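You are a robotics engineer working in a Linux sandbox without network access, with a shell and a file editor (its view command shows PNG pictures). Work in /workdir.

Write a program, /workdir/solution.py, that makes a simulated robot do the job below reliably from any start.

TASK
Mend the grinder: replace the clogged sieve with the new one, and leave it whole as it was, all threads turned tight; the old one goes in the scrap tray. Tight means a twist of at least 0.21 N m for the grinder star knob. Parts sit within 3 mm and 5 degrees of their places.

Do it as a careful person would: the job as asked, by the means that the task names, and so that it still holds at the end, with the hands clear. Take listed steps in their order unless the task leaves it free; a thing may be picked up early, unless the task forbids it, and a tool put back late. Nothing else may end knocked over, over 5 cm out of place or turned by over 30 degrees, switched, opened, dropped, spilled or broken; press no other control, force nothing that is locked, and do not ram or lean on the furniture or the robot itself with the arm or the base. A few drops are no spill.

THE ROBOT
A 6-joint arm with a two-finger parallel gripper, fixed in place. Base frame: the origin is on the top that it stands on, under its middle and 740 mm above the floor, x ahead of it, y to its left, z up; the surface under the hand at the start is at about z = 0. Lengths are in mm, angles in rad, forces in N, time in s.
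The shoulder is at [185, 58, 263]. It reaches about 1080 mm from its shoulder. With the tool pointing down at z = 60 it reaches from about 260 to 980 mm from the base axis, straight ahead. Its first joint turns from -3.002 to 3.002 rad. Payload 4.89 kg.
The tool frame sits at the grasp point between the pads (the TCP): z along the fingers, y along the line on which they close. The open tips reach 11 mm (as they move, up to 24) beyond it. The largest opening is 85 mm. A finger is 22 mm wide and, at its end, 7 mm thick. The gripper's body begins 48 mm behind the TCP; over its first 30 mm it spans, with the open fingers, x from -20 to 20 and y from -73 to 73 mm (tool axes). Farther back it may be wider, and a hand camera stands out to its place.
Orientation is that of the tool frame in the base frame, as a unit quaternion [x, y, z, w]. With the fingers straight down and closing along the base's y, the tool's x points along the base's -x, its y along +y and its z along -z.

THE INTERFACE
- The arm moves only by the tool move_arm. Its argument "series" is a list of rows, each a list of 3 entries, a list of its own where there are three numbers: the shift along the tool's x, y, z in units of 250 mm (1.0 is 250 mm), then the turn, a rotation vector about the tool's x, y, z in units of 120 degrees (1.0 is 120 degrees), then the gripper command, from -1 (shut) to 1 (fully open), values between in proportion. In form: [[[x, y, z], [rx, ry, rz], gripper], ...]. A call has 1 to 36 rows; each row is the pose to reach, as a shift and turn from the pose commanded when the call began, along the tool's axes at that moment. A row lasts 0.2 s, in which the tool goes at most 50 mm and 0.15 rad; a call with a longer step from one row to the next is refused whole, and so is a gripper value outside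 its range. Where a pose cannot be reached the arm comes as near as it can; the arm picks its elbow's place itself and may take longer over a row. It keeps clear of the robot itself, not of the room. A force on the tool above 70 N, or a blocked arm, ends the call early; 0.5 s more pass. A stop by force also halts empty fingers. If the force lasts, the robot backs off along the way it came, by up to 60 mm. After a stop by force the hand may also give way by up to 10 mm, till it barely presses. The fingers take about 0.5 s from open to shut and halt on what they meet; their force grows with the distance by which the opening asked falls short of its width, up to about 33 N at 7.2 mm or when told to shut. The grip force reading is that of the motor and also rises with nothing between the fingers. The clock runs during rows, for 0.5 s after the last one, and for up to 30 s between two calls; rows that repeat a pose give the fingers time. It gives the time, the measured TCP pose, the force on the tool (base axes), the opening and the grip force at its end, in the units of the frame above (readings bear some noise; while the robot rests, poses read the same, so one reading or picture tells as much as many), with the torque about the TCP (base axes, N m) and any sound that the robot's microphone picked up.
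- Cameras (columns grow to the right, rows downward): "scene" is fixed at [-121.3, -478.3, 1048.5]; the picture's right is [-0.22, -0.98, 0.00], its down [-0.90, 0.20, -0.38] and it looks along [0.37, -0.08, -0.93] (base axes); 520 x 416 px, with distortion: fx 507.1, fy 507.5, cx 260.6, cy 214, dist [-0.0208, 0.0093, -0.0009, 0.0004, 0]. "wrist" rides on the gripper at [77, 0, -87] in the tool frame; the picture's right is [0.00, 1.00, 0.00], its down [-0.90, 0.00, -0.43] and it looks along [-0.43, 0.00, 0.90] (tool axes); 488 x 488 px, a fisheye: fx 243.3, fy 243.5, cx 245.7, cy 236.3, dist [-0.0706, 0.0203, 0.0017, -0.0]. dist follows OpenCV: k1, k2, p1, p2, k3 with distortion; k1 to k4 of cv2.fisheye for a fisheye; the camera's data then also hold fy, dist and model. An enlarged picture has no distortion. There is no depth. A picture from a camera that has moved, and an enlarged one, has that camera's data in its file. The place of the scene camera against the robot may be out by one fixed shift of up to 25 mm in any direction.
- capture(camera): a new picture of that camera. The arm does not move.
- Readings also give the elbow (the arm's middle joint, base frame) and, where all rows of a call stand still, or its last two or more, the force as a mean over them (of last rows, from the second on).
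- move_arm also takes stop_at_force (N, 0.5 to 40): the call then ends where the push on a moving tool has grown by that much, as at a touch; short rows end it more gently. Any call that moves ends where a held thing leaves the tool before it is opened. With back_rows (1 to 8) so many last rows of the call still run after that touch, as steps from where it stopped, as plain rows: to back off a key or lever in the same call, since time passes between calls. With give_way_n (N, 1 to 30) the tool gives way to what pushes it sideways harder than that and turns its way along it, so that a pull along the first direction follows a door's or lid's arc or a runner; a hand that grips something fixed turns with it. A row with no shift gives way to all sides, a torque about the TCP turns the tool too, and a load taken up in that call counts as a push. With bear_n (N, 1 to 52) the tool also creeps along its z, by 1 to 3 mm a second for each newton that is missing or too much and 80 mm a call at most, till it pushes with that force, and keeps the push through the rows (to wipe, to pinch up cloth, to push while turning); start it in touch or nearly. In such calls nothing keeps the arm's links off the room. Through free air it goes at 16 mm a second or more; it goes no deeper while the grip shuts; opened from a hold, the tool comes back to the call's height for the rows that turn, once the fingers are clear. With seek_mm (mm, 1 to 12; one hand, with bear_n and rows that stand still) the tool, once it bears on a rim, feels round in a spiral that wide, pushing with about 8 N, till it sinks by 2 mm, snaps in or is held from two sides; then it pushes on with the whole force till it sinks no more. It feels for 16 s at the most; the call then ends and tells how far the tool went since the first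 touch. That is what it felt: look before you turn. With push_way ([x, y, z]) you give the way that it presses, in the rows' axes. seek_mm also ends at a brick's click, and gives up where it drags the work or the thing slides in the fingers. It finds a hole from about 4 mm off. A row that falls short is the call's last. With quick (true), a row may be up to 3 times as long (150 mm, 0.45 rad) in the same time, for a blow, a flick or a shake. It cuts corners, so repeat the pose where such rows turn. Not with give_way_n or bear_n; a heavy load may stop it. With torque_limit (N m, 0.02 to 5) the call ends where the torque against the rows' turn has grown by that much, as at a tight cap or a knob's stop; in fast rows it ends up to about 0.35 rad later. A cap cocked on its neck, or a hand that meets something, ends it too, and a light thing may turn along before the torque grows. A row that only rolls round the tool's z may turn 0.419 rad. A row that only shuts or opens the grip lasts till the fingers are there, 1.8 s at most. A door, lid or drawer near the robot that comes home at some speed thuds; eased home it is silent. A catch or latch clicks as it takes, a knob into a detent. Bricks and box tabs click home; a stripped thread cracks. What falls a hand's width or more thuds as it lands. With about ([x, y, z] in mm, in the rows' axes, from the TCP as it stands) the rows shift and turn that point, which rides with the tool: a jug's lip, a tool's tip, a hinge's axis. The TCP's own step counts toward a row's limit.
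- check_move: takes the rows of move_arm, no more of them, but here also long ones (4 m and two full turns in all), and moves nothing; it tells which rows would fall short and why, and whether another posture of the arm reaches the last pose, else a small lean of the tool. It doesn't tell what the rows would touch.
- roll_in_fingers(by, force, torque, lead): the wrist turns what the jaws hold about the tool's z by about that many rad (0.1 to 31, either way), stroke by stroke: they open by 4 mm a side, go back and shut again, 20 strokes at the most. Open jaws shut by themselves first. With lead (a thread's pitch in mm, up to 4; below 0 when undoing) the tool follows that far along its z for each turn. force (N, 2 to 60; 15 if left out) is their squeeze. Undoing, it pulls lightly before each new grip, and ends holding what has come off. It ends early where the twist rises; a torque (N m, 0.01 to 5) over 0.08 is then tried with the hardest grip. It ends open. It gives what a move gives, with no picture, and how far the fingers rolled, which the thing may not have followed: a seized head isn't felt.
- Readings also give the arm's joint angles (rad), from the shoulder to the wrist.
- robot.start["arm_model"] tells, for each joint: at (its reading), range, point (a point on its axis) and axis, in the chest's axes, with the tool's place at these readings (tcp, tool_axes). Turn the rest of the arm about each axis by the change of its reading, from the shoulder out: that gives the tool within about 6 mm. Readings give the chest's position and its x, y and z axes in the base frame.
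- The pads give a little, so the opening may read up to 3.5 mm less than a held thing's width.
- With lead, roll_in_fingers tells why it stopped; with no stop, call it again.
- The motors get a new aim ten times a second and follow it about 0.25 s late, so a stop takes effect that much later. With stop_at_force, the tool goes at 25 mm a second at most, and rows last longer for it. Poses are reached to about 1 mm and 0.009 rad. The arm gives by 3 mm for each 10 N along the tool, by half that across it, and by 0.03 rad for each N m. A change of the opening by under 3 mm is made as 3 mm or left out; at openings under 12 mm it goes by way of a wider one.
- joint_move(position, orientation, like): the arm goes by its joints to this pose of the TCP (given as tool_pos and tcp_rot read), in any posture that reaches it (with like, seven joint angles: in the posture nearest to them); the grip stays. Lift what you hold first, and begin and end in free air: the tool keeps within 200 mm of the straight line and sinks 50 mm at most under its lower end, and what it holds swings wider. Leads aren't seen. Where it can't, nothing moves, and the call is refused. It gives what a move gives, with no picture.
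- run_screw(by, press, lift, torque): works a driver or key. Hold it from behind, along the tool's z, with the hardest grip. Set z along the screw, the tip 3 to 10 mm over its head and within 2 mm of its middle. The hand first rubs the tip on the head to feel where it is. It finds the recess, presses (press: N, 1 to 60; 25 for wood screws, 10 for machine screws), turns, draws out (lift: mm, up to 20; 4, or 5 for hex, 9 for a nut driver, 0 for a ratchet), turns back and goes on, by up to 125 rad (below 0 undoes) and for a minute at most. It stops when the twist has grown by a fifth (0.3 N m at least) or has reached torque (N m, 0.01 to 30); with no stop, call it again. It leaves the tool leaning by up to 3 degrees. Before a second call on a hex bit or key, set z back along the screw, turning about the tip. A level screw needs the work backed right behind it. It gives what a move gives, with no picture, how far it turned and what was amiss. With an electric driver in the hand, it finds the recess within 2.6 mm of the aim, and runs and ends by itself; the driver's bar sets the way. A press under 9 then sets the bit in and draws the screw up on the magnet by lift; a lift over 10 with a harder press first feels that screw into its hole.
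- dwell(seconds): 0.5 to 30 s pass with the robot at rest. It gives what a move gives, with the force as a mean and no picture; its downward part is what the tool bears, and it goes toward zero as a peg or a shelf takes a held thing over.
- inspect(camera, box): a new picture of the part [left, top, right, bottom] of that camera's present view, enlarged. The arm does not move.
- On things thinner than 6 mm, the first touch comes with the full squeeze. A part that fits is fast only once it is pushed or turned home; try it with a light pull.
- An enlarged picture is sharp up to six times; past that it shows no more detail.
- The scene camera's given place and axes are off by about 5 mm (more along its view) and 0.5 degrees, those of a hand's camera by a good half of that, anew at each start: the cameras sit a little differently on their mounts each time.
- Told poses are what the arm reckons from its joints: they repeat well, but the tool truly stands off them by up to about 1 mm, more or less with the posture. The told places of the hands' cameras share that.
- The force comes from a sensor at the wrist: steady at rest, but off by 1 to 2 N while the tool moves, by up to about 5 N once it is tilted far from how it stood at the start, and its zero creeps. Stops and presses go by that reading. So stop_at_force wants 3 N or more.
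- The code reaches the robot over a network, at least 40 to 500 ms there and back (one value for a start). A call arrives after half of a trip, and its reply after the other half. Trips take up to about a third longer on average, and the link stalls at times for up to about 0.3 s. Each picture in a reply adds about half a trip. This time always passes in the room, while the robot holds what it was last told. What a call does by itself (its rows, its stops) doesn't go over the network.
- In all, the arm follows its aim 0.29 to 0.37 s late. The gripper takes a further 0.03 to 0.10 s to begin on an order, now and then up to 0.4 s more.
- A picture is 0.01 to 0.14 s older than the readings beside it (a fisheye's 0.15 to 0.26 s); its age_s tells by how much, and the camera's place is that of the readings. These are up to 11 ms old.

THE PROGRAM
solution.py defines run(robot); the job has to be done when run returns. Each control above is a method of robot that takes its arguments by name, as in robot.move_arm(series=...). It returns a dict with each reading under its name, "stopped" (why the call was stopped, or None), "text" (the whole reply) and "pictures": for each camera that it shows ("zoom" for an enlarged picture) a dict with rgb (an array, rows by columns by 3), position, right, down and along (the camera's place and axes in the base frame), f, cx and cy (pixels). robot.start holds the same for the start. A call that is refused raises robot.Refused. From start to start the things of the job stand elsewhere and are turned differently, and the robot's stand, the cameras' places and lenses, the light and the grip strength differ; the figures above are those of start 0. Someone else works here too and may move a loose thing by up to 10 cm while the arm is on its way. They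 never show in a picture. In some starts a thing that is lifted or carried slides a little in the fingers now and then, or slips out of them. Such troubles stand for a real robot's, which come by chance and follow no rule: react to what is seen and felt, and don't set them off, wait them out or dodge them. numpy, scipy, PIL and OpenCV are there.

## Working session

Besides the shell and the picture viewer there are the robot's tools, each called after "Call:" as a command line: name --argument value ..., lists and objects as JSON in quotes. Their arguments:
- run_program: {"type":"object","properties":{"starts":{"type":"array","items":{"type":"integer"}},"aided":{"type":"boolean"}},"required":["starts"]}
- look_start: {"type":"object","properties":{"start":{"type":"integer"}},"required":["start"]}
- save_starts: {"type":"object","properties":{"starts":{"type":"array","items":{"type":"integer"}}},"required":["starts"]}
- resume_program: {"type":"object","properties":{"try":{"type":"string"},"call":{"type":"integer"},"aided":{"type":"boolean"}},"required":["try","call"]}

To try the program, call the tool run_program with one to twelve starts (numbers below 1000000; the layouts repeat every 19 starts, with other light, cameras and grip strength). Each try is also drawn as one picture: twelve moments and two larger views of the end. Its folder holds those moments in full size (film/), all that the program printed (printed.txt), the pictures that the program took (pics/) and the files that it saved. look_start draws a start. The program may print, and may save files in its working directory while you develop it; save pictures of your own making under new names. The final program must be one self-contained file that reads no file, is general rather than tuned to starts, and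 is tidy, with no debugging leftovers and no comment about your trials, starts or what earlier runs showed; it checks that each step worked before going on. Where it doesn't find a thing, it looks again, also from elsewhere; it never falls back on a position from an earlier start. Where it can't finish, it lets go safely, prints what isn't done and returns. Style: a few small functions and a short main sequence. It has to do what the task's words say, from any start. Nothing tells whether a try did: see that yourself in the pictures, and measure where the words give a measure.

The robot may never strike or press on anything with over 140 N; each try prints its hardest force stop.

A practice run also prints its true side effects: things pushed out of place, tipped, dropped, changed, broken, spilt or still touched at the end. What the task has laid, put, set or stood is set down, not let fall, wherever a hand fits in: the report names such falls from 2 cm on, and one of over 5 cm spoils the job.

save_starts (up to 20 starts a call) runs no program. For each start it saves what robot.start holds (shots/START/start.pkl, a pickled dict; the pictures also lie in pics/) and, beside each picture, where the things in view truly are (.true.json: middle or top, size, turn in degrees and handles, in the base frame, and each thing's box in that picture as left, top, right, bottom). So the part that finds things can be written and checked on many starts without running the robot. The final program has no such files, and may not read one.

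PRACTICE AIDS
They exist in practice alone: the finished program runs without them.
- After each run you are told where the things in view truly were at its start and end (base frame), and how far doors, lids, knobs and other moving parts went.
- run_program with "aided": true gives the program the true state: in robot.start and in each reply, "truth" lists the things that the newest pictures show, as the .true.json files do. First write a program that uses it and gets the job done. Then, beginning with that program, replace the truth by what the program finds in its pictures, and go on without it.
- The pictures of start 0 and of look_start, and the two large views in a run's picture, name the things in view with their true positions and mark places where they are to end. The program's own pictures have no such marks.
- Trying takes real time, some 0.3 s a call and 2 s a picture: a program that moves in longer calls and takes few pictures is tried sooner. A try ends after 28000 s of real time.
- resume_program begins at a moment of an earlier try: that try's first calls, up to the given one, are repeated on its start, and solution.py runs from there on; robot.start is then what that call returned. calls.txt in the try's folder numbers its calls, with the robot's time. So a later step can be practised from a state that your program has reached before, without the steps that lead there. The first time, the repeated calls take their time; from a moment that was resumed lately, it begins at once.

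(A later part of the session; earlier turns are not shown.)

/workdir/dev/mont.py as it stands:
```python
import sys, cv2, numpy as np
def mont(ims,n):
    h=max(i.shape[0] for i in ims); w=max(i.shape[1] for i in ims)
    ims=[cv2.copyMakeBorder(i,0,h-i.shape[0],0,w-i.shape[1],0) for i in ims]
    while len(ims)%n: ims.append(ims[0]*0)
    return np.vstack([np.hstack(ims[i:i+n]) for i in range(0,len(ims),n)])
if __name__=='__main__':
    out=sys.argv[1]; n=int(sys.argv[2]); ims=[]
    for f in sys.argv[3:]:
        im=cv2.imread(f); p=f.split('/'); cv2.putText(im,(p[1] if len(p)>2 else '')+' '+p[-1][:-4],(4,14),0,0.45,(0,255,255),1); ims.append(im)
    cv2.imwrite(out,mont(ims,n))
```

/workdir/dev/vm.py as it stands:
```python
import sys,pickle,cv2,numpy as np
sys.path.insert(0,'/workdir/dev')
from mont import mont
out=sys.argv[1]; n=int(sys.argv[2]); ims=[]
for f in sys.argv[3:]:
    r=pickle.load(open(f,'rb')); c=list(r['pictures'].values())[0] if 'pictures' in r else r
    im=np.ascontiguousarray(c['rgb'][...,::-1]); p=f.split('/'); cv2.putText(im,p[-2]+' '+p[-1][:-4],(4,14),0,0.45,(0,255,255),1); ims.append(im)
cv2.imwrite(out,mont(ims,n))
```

View /workdir/dev/a.png

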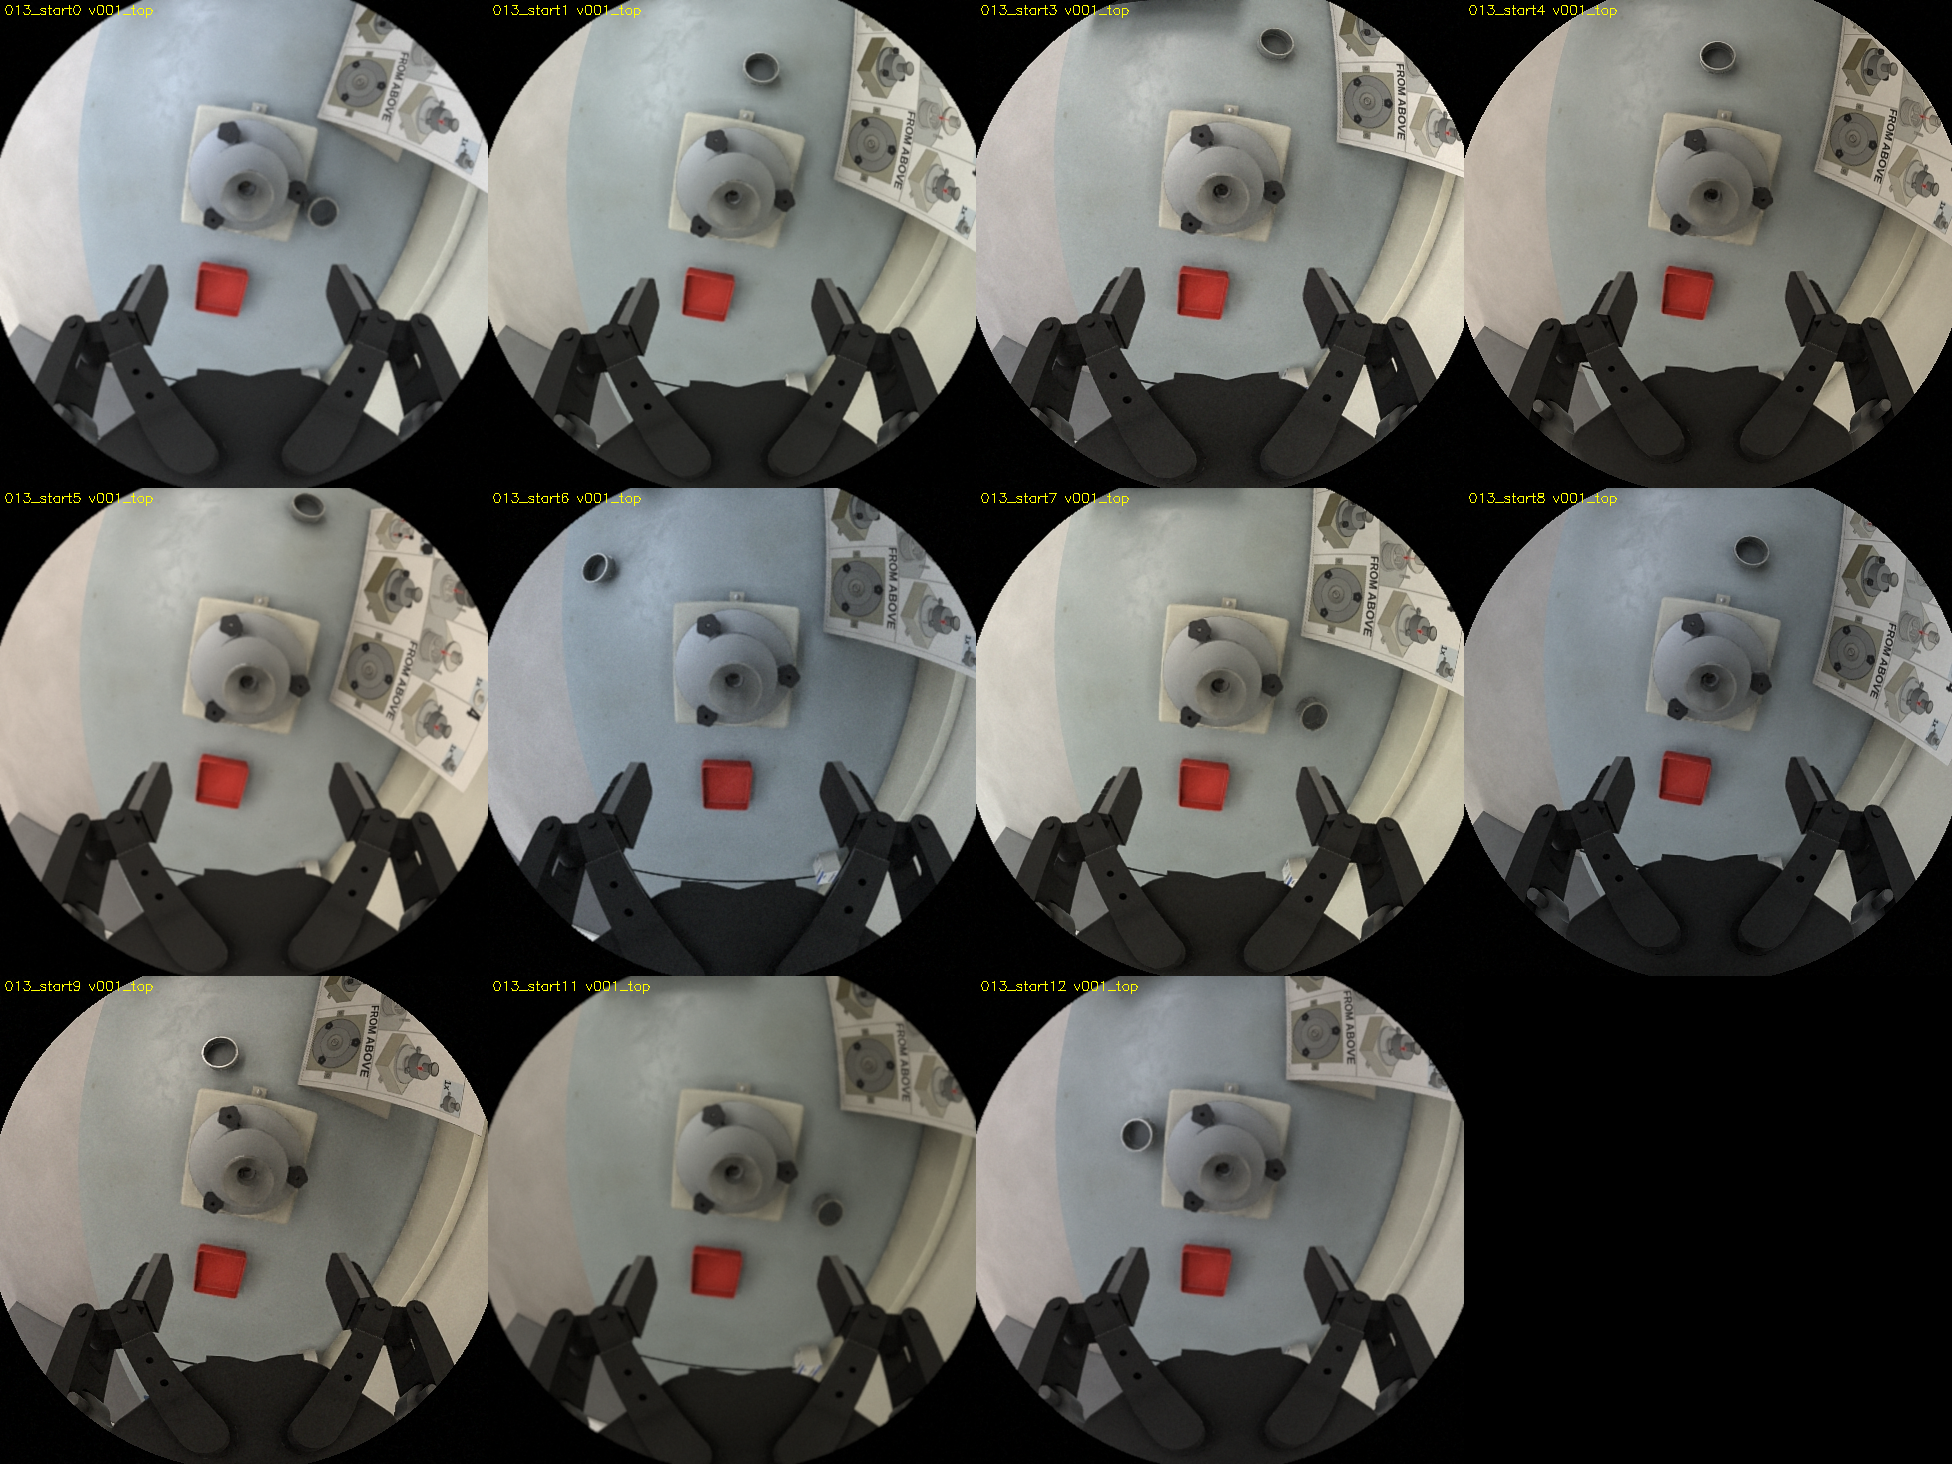

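View /workdir/dev/b.png

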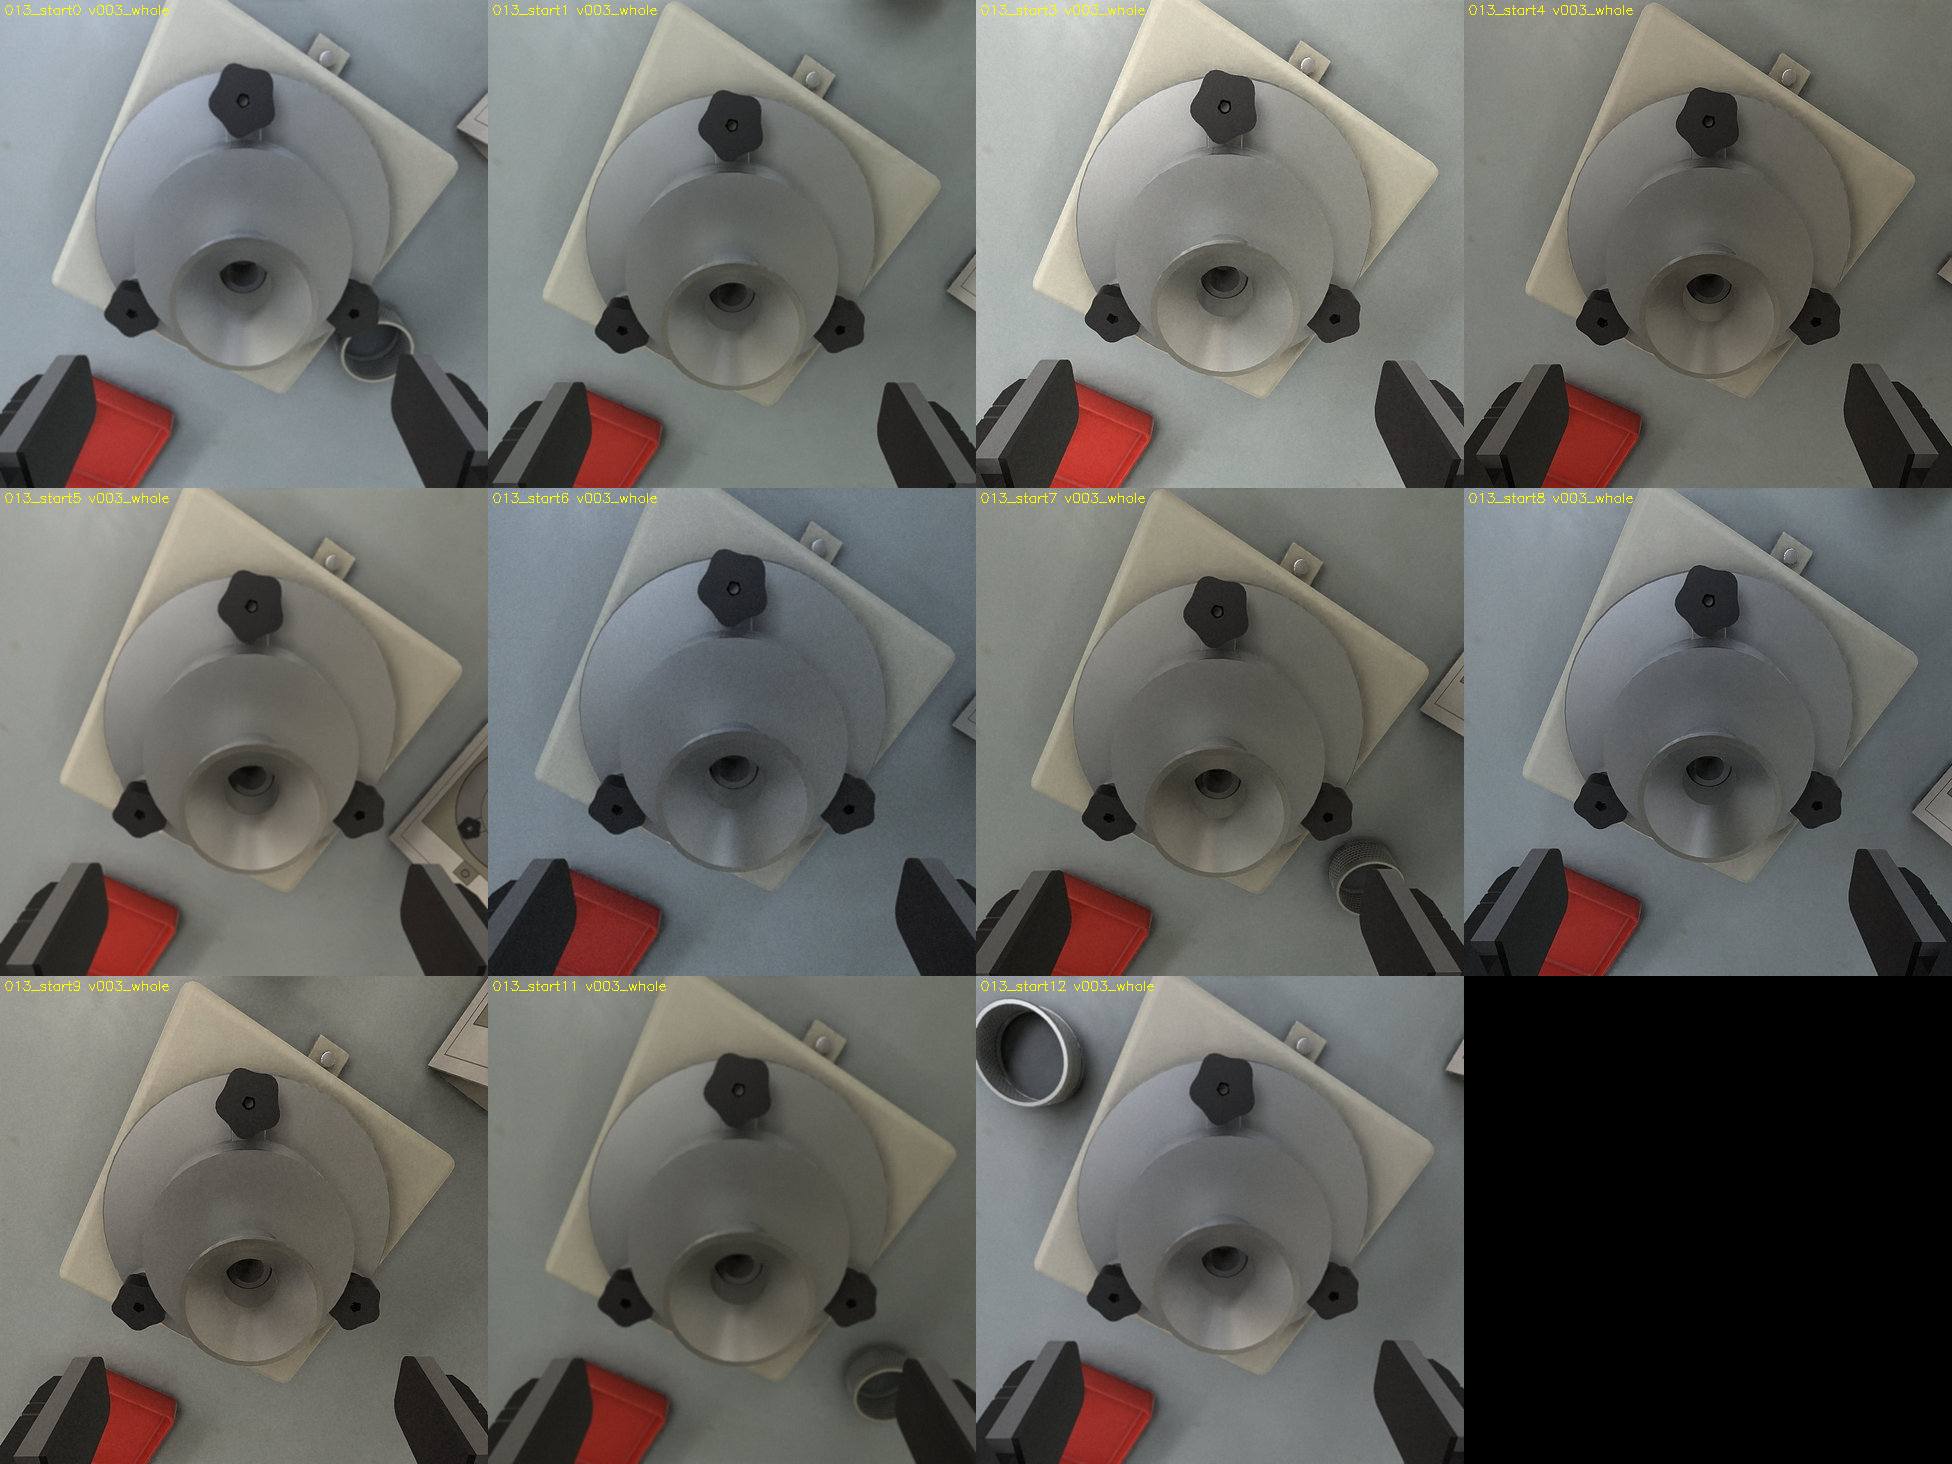

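View /workdir/dev/c.png

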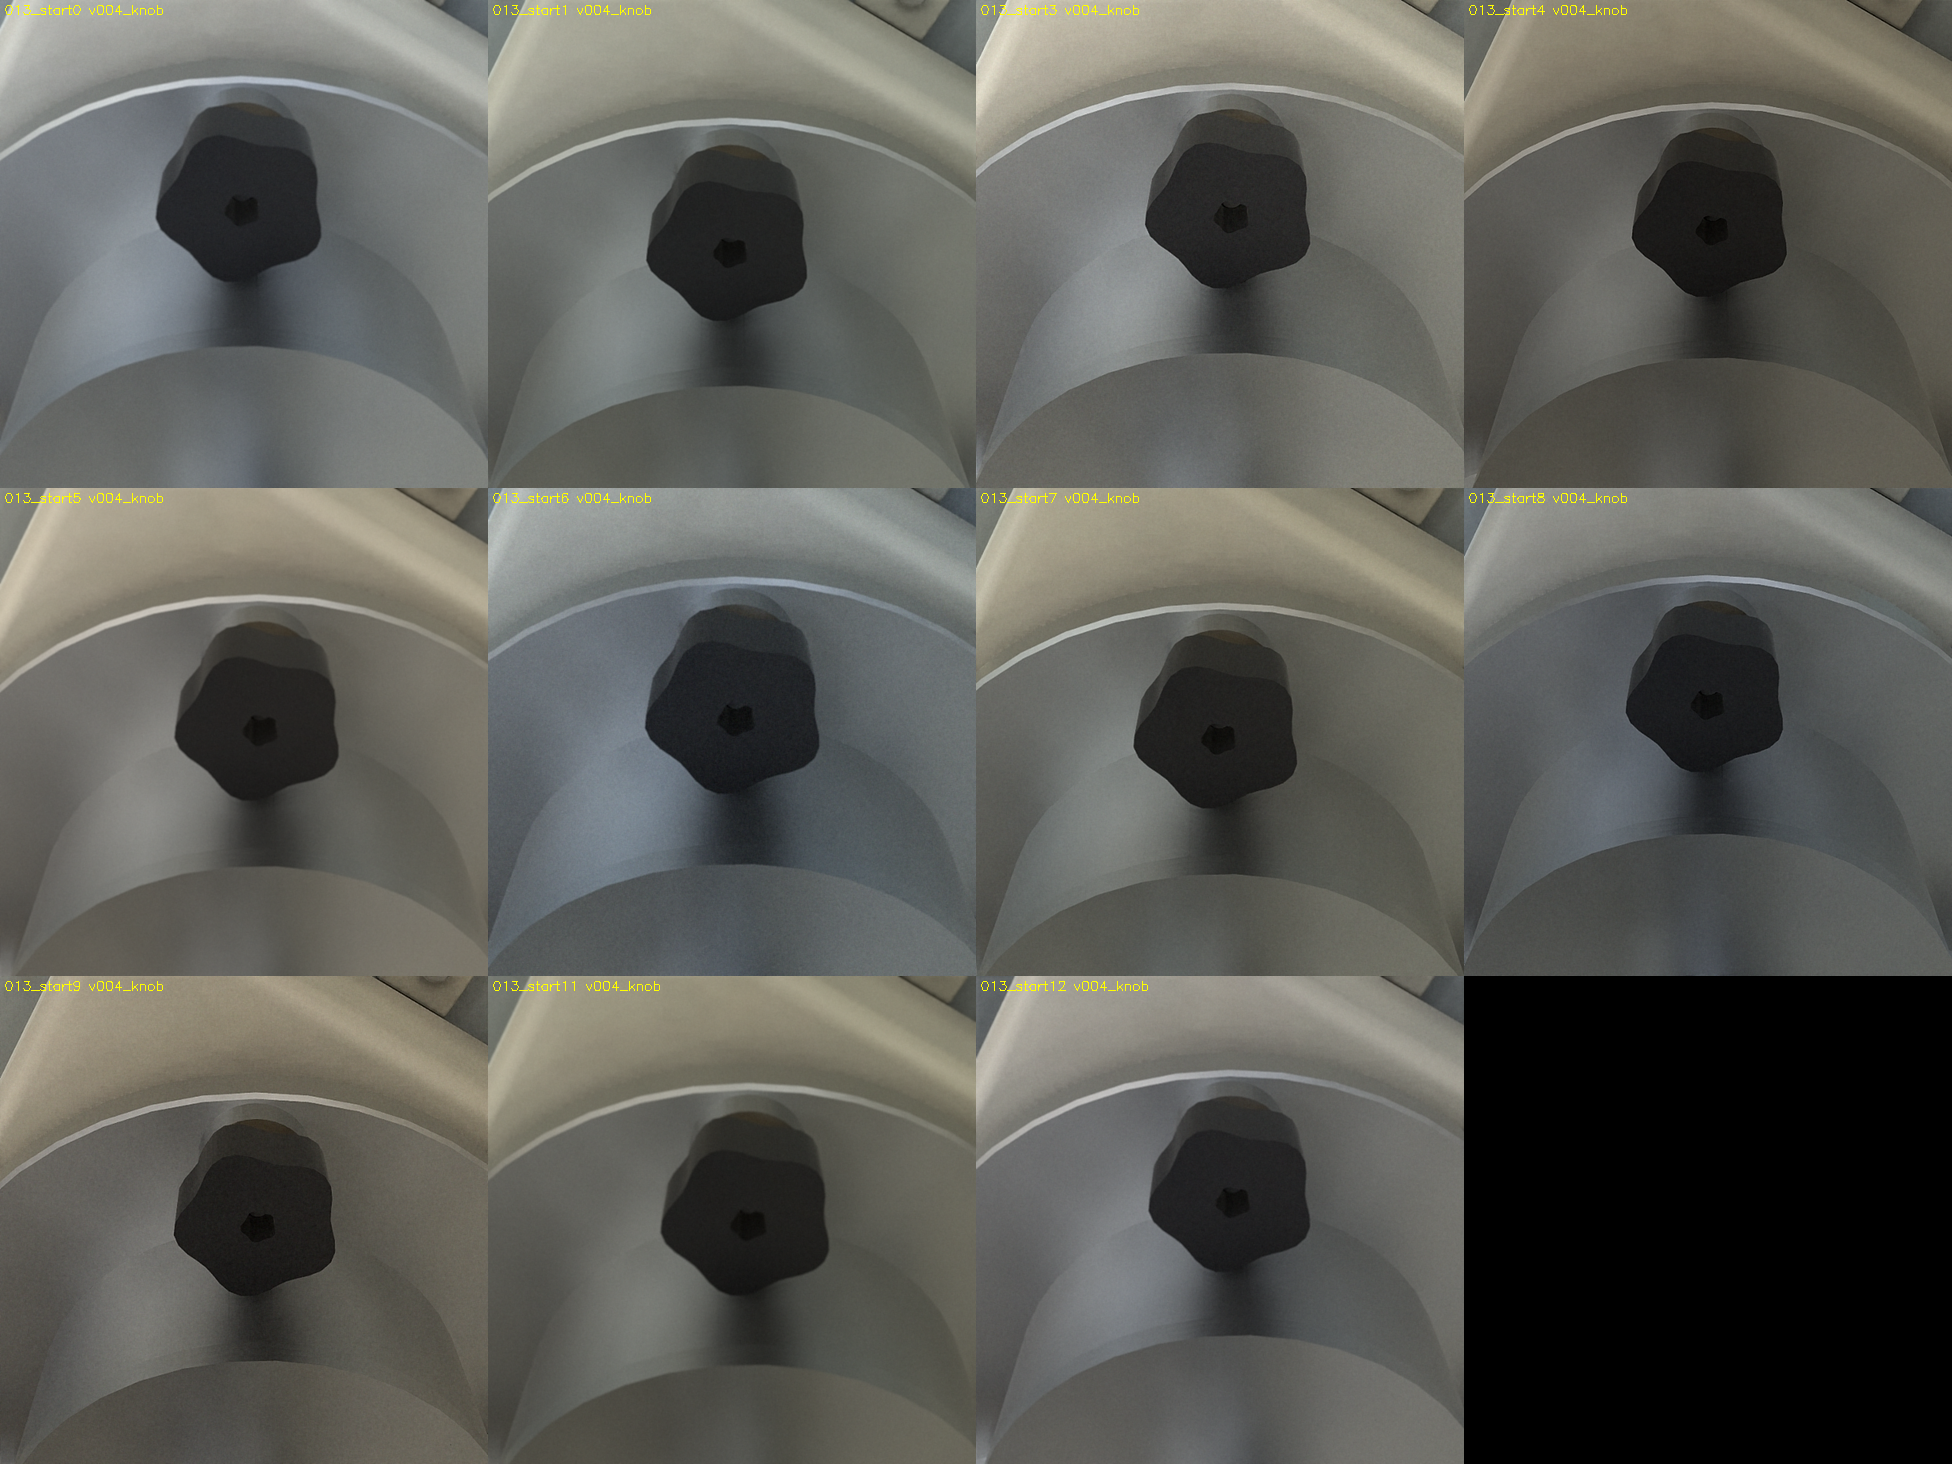

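```bash
cd /workdir; ls runs/009_start2/*.pkl runs/010_start2/*.pkl runs/011_start2/*.pkl | xargs -n1 basename | tr '\n' ' '; python3 dev/vm.py dev/a.png 4 runs/009_start2/v0{06,07,14,15,16,17,18,19,20,21,22}*; python3 dev/vm.py dev/b.png 4 runs/010_start2/v*
```

```text
v001_whole.pkl v002_whole.pkl v003_whole.pkl v004_whole.pkl v005_knob.pkl v006_heldknob.pkl v007_parkedknob.pkl v008_knob.pkl v009_heldknob.pkl v010_parkedknob.pkl v011_knob.pkl v012_heldknob.pkl v013_parkedknob.pkl v014_noknobs.pkl v015_heldcover.pkl v016_heldcover.pkl v017_heldcover.pkl v018_heldcover.pkl v019_parkedcover.pkl v020_throat.pkl v021_throat.pkl v022_side.pkl v001_heldthroat.pkl v002_parkedthroat.pkl v003_side.pkl v004_oldsieve.pkl v005_heldold.pkl v006_tray.pkl v007_tray.pkl v008_seat.pkl v009_seat.pkl v010_side.pkl v011_side.pkl v012_newsieve.pkl v013_heldnew.pkl v014_heldnew.pkl v015_newin.pkl v016_heldthroat.pkl v017_throatin.pkl v018_ear.pkl v019_ear.pkl v001_held.pkl 
```

View /workdir/dev/a.png

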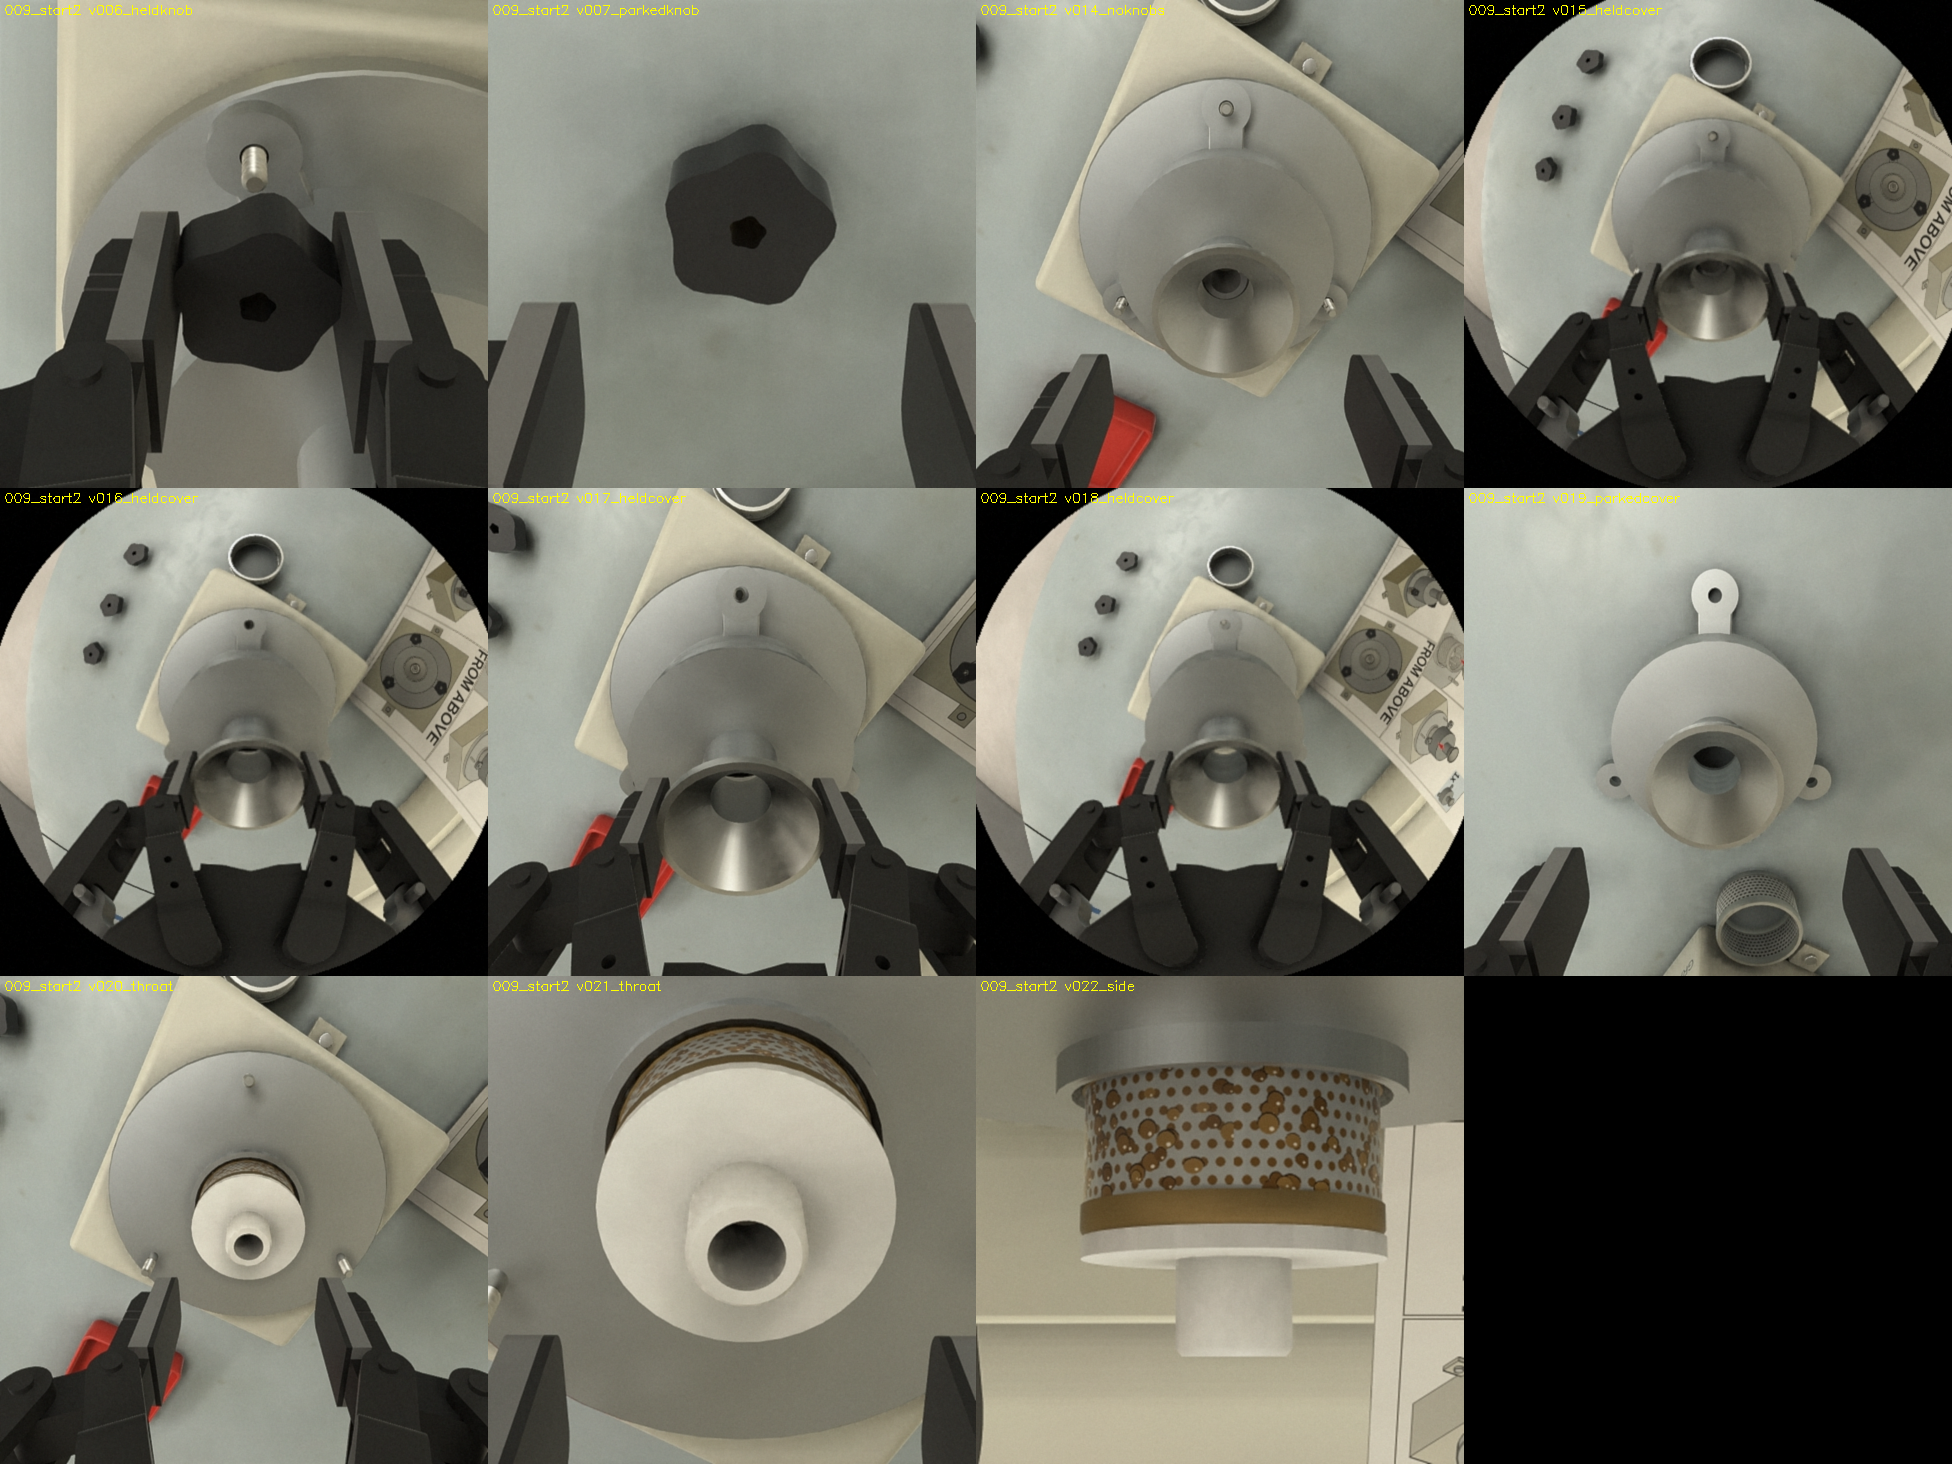

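View /workdir/dev/b.png

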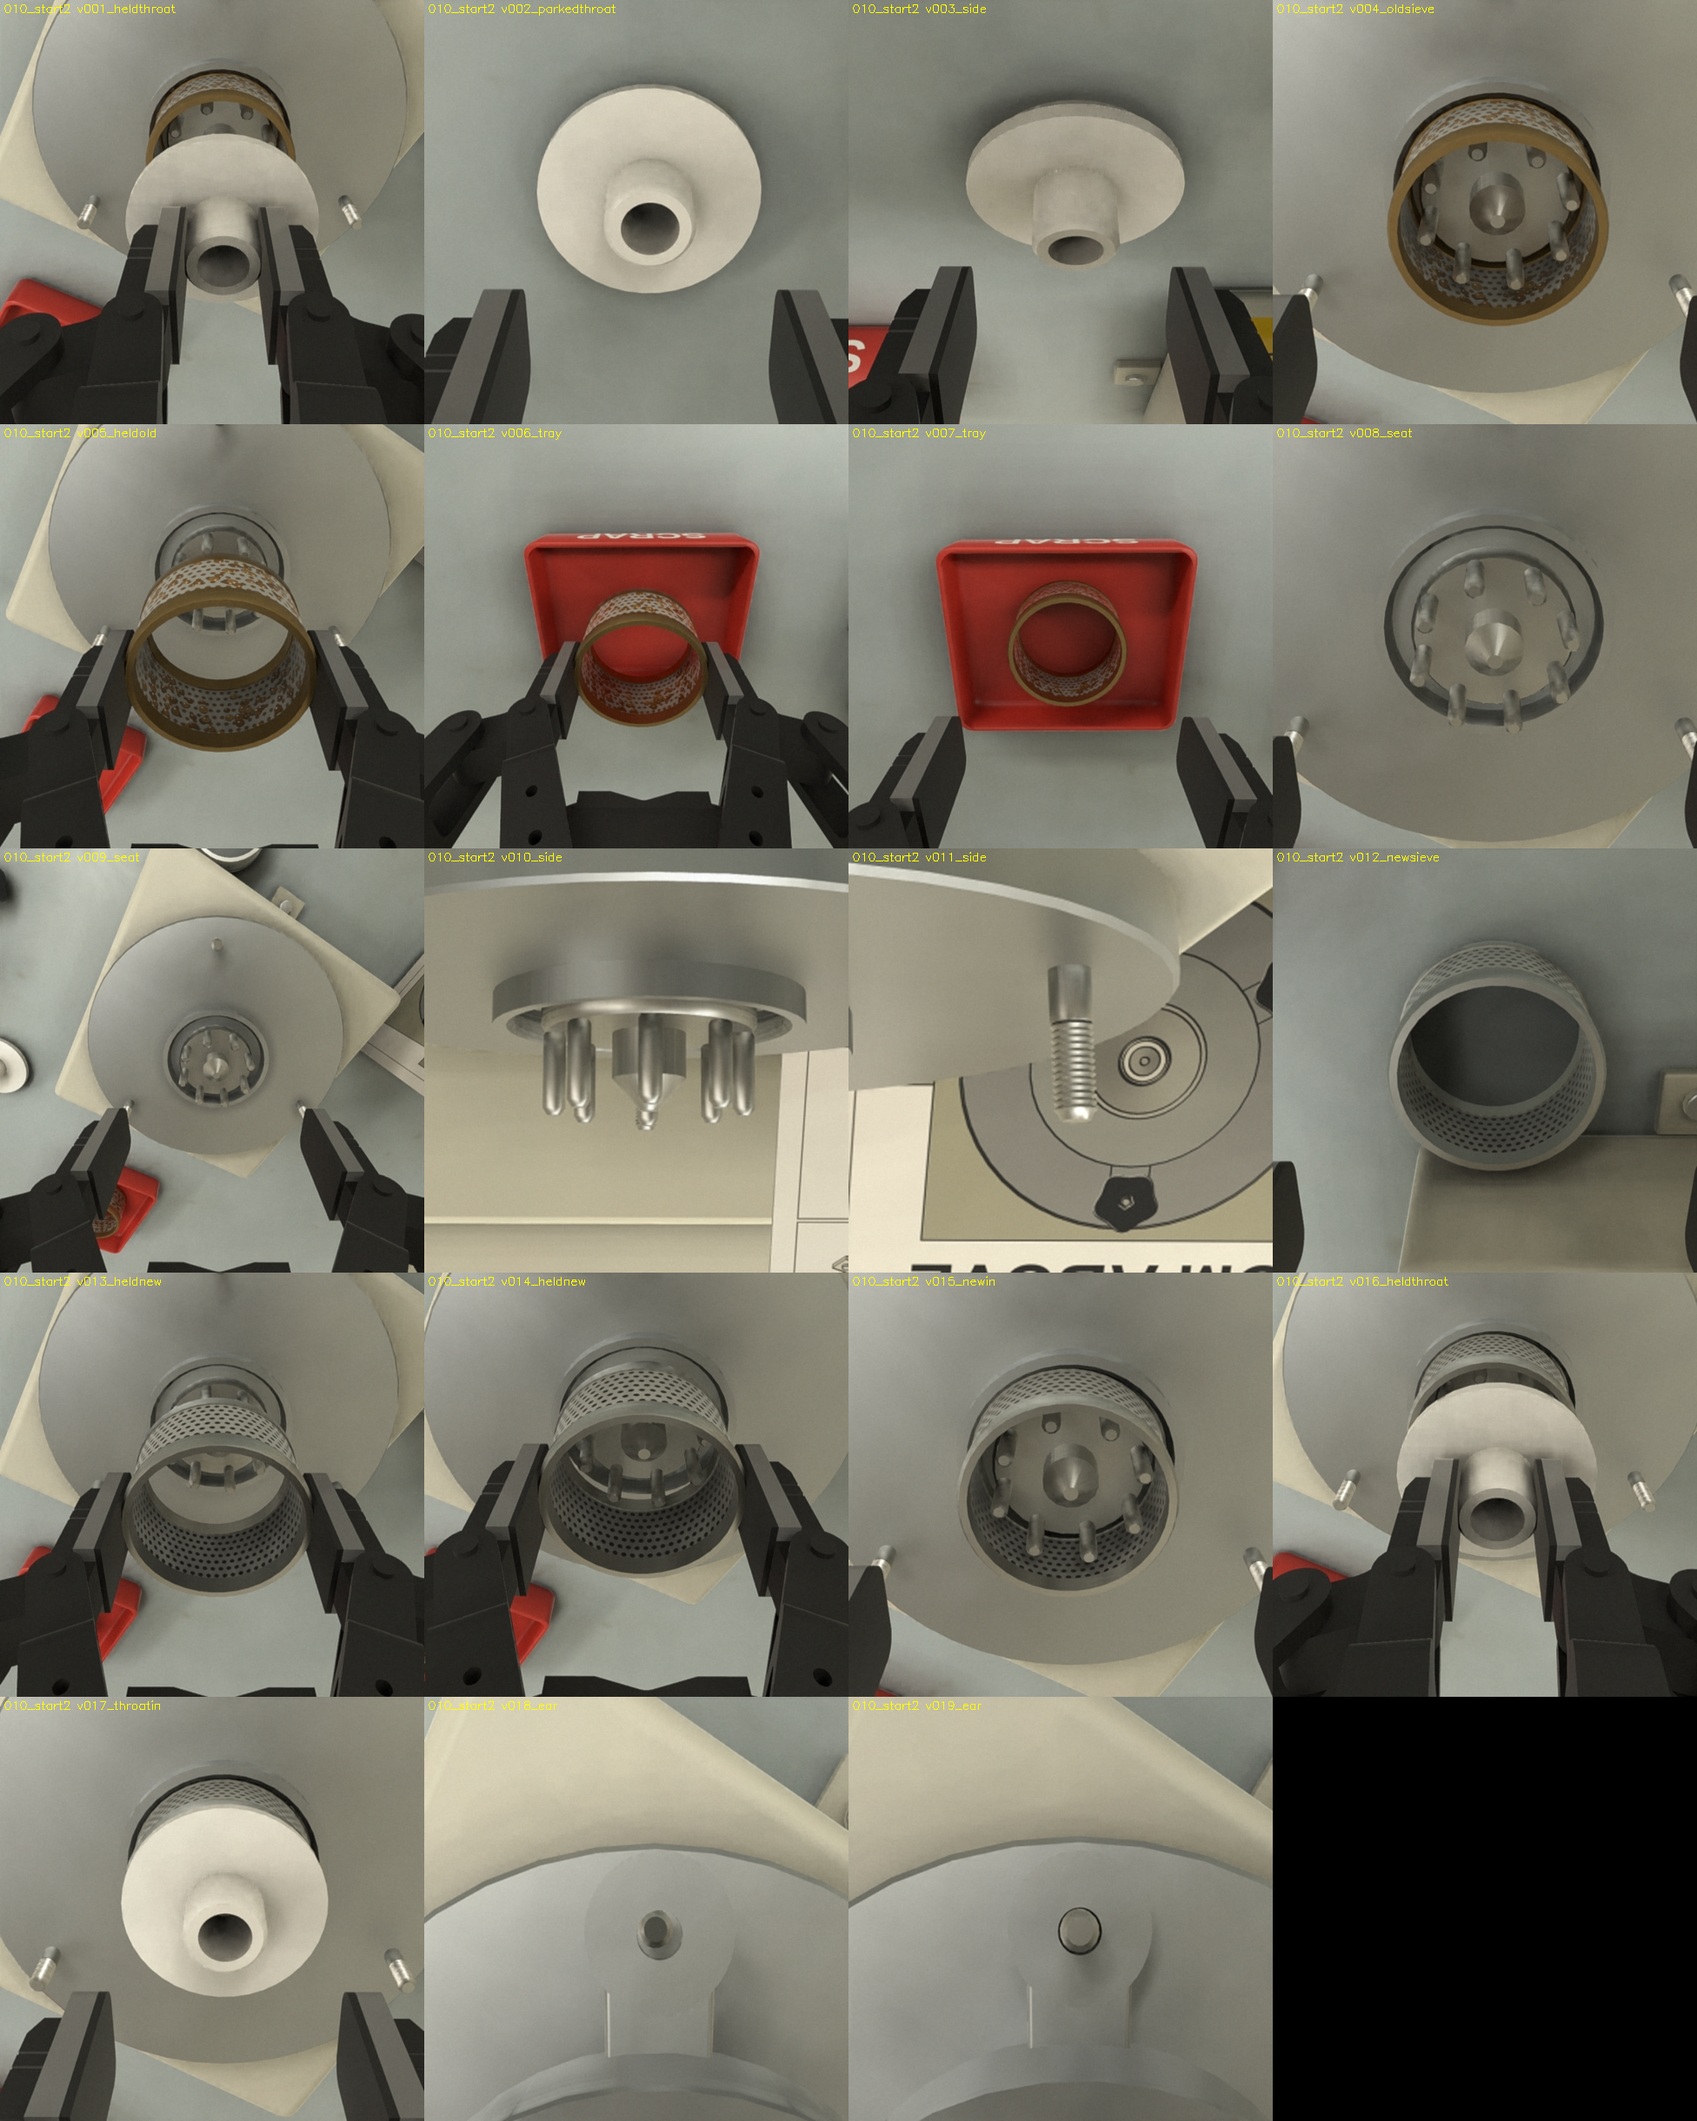

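```bash
cd /workdir; python3 - <<'E'
import pickle,json,numpy as np
r=pickle.load(open('runs/013_start0/v004_knob.pkl','rb'))
print(r.keys()); print({k:v for k,v in r['pictures']['zoom'].items() if k!='rgb'})
for t in r['truth']: print(t)
for s in range(19):
    st=pickle.load(open(f'shots/{s}/start.pkl','rb'))
    T=json.load(open(f'shots/{s}/pics/000_scene.true.json'))
    T=T if isinstance(T,list) else T.get('things',T)
    g=[t for t in T if t['name']=='grinder cover'][0]; n=[t for t in T if t['name']=='new sieve'][0]
    print(s,st['tool_pos'],st['joint_angles'] if 'joint_angles' in st else st.get('joint angles'),g['centre'],g['yaw'],n['centre'],n.get('tilt'))
print(st.keys())
E
```

```text
dict_keys(['stopped', 'text', '3.38 times; it has an f, cx and cy of its own', 'truth', 'pictures'])
{'position': array([ 180.5, -484. ,  236.8]), 'right': array([ 0.8645,  0.5026, -0.003 ]), 'down': array([ 0.4549, -0.7798,  0.4302]), 'along': array([ 0.2138, -0.3732, -0.9028]), 'f': 822.0, 'cx': 234.6, 'cy': 154.3, 'age_s': 0.222}
{'name': 'new sieve', 'centre': [400.0, -652.0, 17.0], 'size': [58.0, 57.0, 34.0], 'yaw': 114.0, 'tilt': 0, 'foot_top_z': [0.0, 34.0]}
{'name': 'feed throat', 'centre': [253.0, -610.0, 124.0], 'size': [58.0, 58.0, 28.0], 'yaw': -90.0, 'tilt': 0, 'foot_top_z': [110.0, 138.0]}
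{'name': 'grinder cover', 'centre': [268.0, -610.0, 128.0], 'size': [144.0, 134.0, 93.0], 'yaw': -90.0, 'tilt': 0, 'foot_top_z': [82.0, 175.0]}
{'name': 'grinder star knob', 'centre': [323.0, -610.0, 101.0], 'size': [31.0, 29.0, 21.0], 'yaw': -90.0, 'tilt': 0, 'foot_top_z': [90.0, 111.0]}
{'name': 'grinder star knob', 'centre': [218.0, -549.0, 101.0], 'size': [31.0, 29.0, 21.0], 'yaw': -90.0, 'tilt': 0, 'foot_top_z': [90.0, 111.0]}
{'name': 'grinder star knob', 'centre': [218.0, -671.0, 101.0], 'size': [31.0, 29.0, 21.0], 'yaw': -90.0, 'tilt': 0, 'foot_top_z': [90.0, 111.0]}
{'name': 'scrap tray', 'top': [248.0, -870.0, 4.0], 'size': [104.0, 84.0], 'yaw': -90.0}
{'name': 'scrap tray', 'centre': [248.0, -870.0, 14.0], 'size': [120.0, 100.0, 28.0], 'yaw': -90.0, 'tilt': 0, 'foot_top_z': [0.0, 28.0]}
{'name': 'leaflet', 'centre': [474.0, -296.0, 133.0], 'size': [420.0, 193.0, 265.0], 'yaw': -97.0, 'tilt': 0, 'foot_top_z': [0.0, 265.0]}
0 [350.3, -309.6, 322.8] [-1.138, -0.169, 0.0, 2.044, 1.874, 1.571, -1.14] [268.0, -610.0, 128.0] -90.0 [400.0, -652.0, 17.0] 0
1 [547.5, 70.3, 354.5] [-0.133, -0.017, 0.0, 1.824, 1.806, 1.571, -0.133] [621.0, -242.0, 128.0] -45.0 [475.0, -111.0, 17.0] 0
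2 [389.5, 412.7, 387.2] [0.641, 0.054, 0.0, 1.665, 1.719, 1.571, 0.641] [610.0, 168.0, 128.0] 0.0 [481.0, 88.0, 17.0] 0
3 [394.5, -287.1, 348.1] [-1.018, -0.143, 0.0, 1.955, 1.812, 1.571, -1.018] [218.0, -510.0, 128.0] -90.0 [256.0, -263.0, 17.0] 0
4 [545.0, -273.4, 335.3] [-0.757, 0.148, 0.0, 1.695, 1.843, 1.569, -0.759] [268.0, -610.0, 128.0] -90.0 [221.0, -400.0, 17.0] 0
5 [336.8, -280.8, 323.1] [-1.14, -0.25, 0.0, 2.105, 1.854, 1.571, -1.14] [268.0, -610.0, 128.0] -90.0 [292.0, -298.0, 17.0] 0
6 [449.2, 5.8, 388.1] [-0.337, -0.298, 0.0, 1.969, 1.672, 1.571, -0.337] [550.0, -312.0, 128.0] -45.0 [234.0, -371.0, 17.0] 0
7 [189.4, -564.0, 392.6] [-1.578, 0.175, 0.0, 1.517, 1.689, 1.571, -1.58] [218.0, -560.0, 128.0] -90.0 [385.0, -624.0, 17.0] 0
8 [451.0, -456.2, 388.6] [-1.087, 0.229, 0.0, 1.461, 1.689, 1.571, -1.087] [268.0, -610.0, 128.0] -90.0 [279.0, -405.0, 17.0] 0
9 [564.2, 103.1, 313.8] [-0.063, 0.065, 0.0, 1.848, 1.913, 1.571, -0.063] [621.0, -242.0, 128.0] -45.0 [441.0, -191.0, 17.0] 0
10 [-220.5, -743.8, 423.3] [-2.1, 0.806, 0.0, 0.485, 1.292, 1.571, -2.1] [268.0, -560.0, 128.0] -90.0 [307.0, -420.0, 17.0] 0
11 [409.2, -204.4, 334.2] [-0.866, -0.23, 0.0, 2.059, 1.831, 1.574, -0.864] [218.0, -560.0, 128.0] -90.0 [394.0, -642.0, 17.0] 0
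12 [430.3, 38.2, 376.7] [-0.265, -0.34, 0.0, 2.026, 1.684, 1.571, -0.265] [550.0, -242.0, 128.0] -45.0 [424.0, -346.0, 17.0] 0
13 [472.8, 47.6, 352.8] [-0.213, -0.213, 0.0, 1.998, 1.785, 1.571, -0.213] [218.0, -560.0, 128.0] -90.0 [438.0, -609.0, 17.0] 0
14 [598.4, -164.2, 395.8] [-0.538, 0.134, 0.0, 1.553, 1.689, 1.571, -0.538] [550.0, -242.0, 128.0] -45.0 [506.0, -494.0, 17.0] 0
15 [366.8, -413.2, 363.3] [-1.196, 0.031, 0.0, 1.752, 1.784, 1.571, -1.199] [590.0, -268.0, 128.0] -180.0 [809.0, -212.0, 17.0] 0
16 [233.2, -530.3, 319.0] [-1.497, 0.162, 0.0, 1.723, 1.885, 1.569, -1.499] [218.0, -560.0, 128.0] -90.0 [398.0, -606.0, 17.0] 0
17 [534.8, 218.1, 373.0] [0.171, 0.045, 0.0, 1.71, 1.758, 1.571, 0.171] [590.0, -268.0, 128.0] -180.0 [839.0, -120.0, 17.0] 0
18 [443.4, -3.8, 378.5] [-0.367, -0.311, 0.0, 2.002, 1.693, 1.571, -0.368] [621.0, -242.0, 128.0] -45.0 [465.0, -290.0, 17.0] 0
dict_keys(['stopped', 'text', 'clock', 'tool_pos', 'tcp_rot', 'ft_force', 'torque', 'gripper_width', 'grasp_force', 'joint angles', 'elbow', 'chest position', 'chest axes', 'pictures', 'arm_model'])
```

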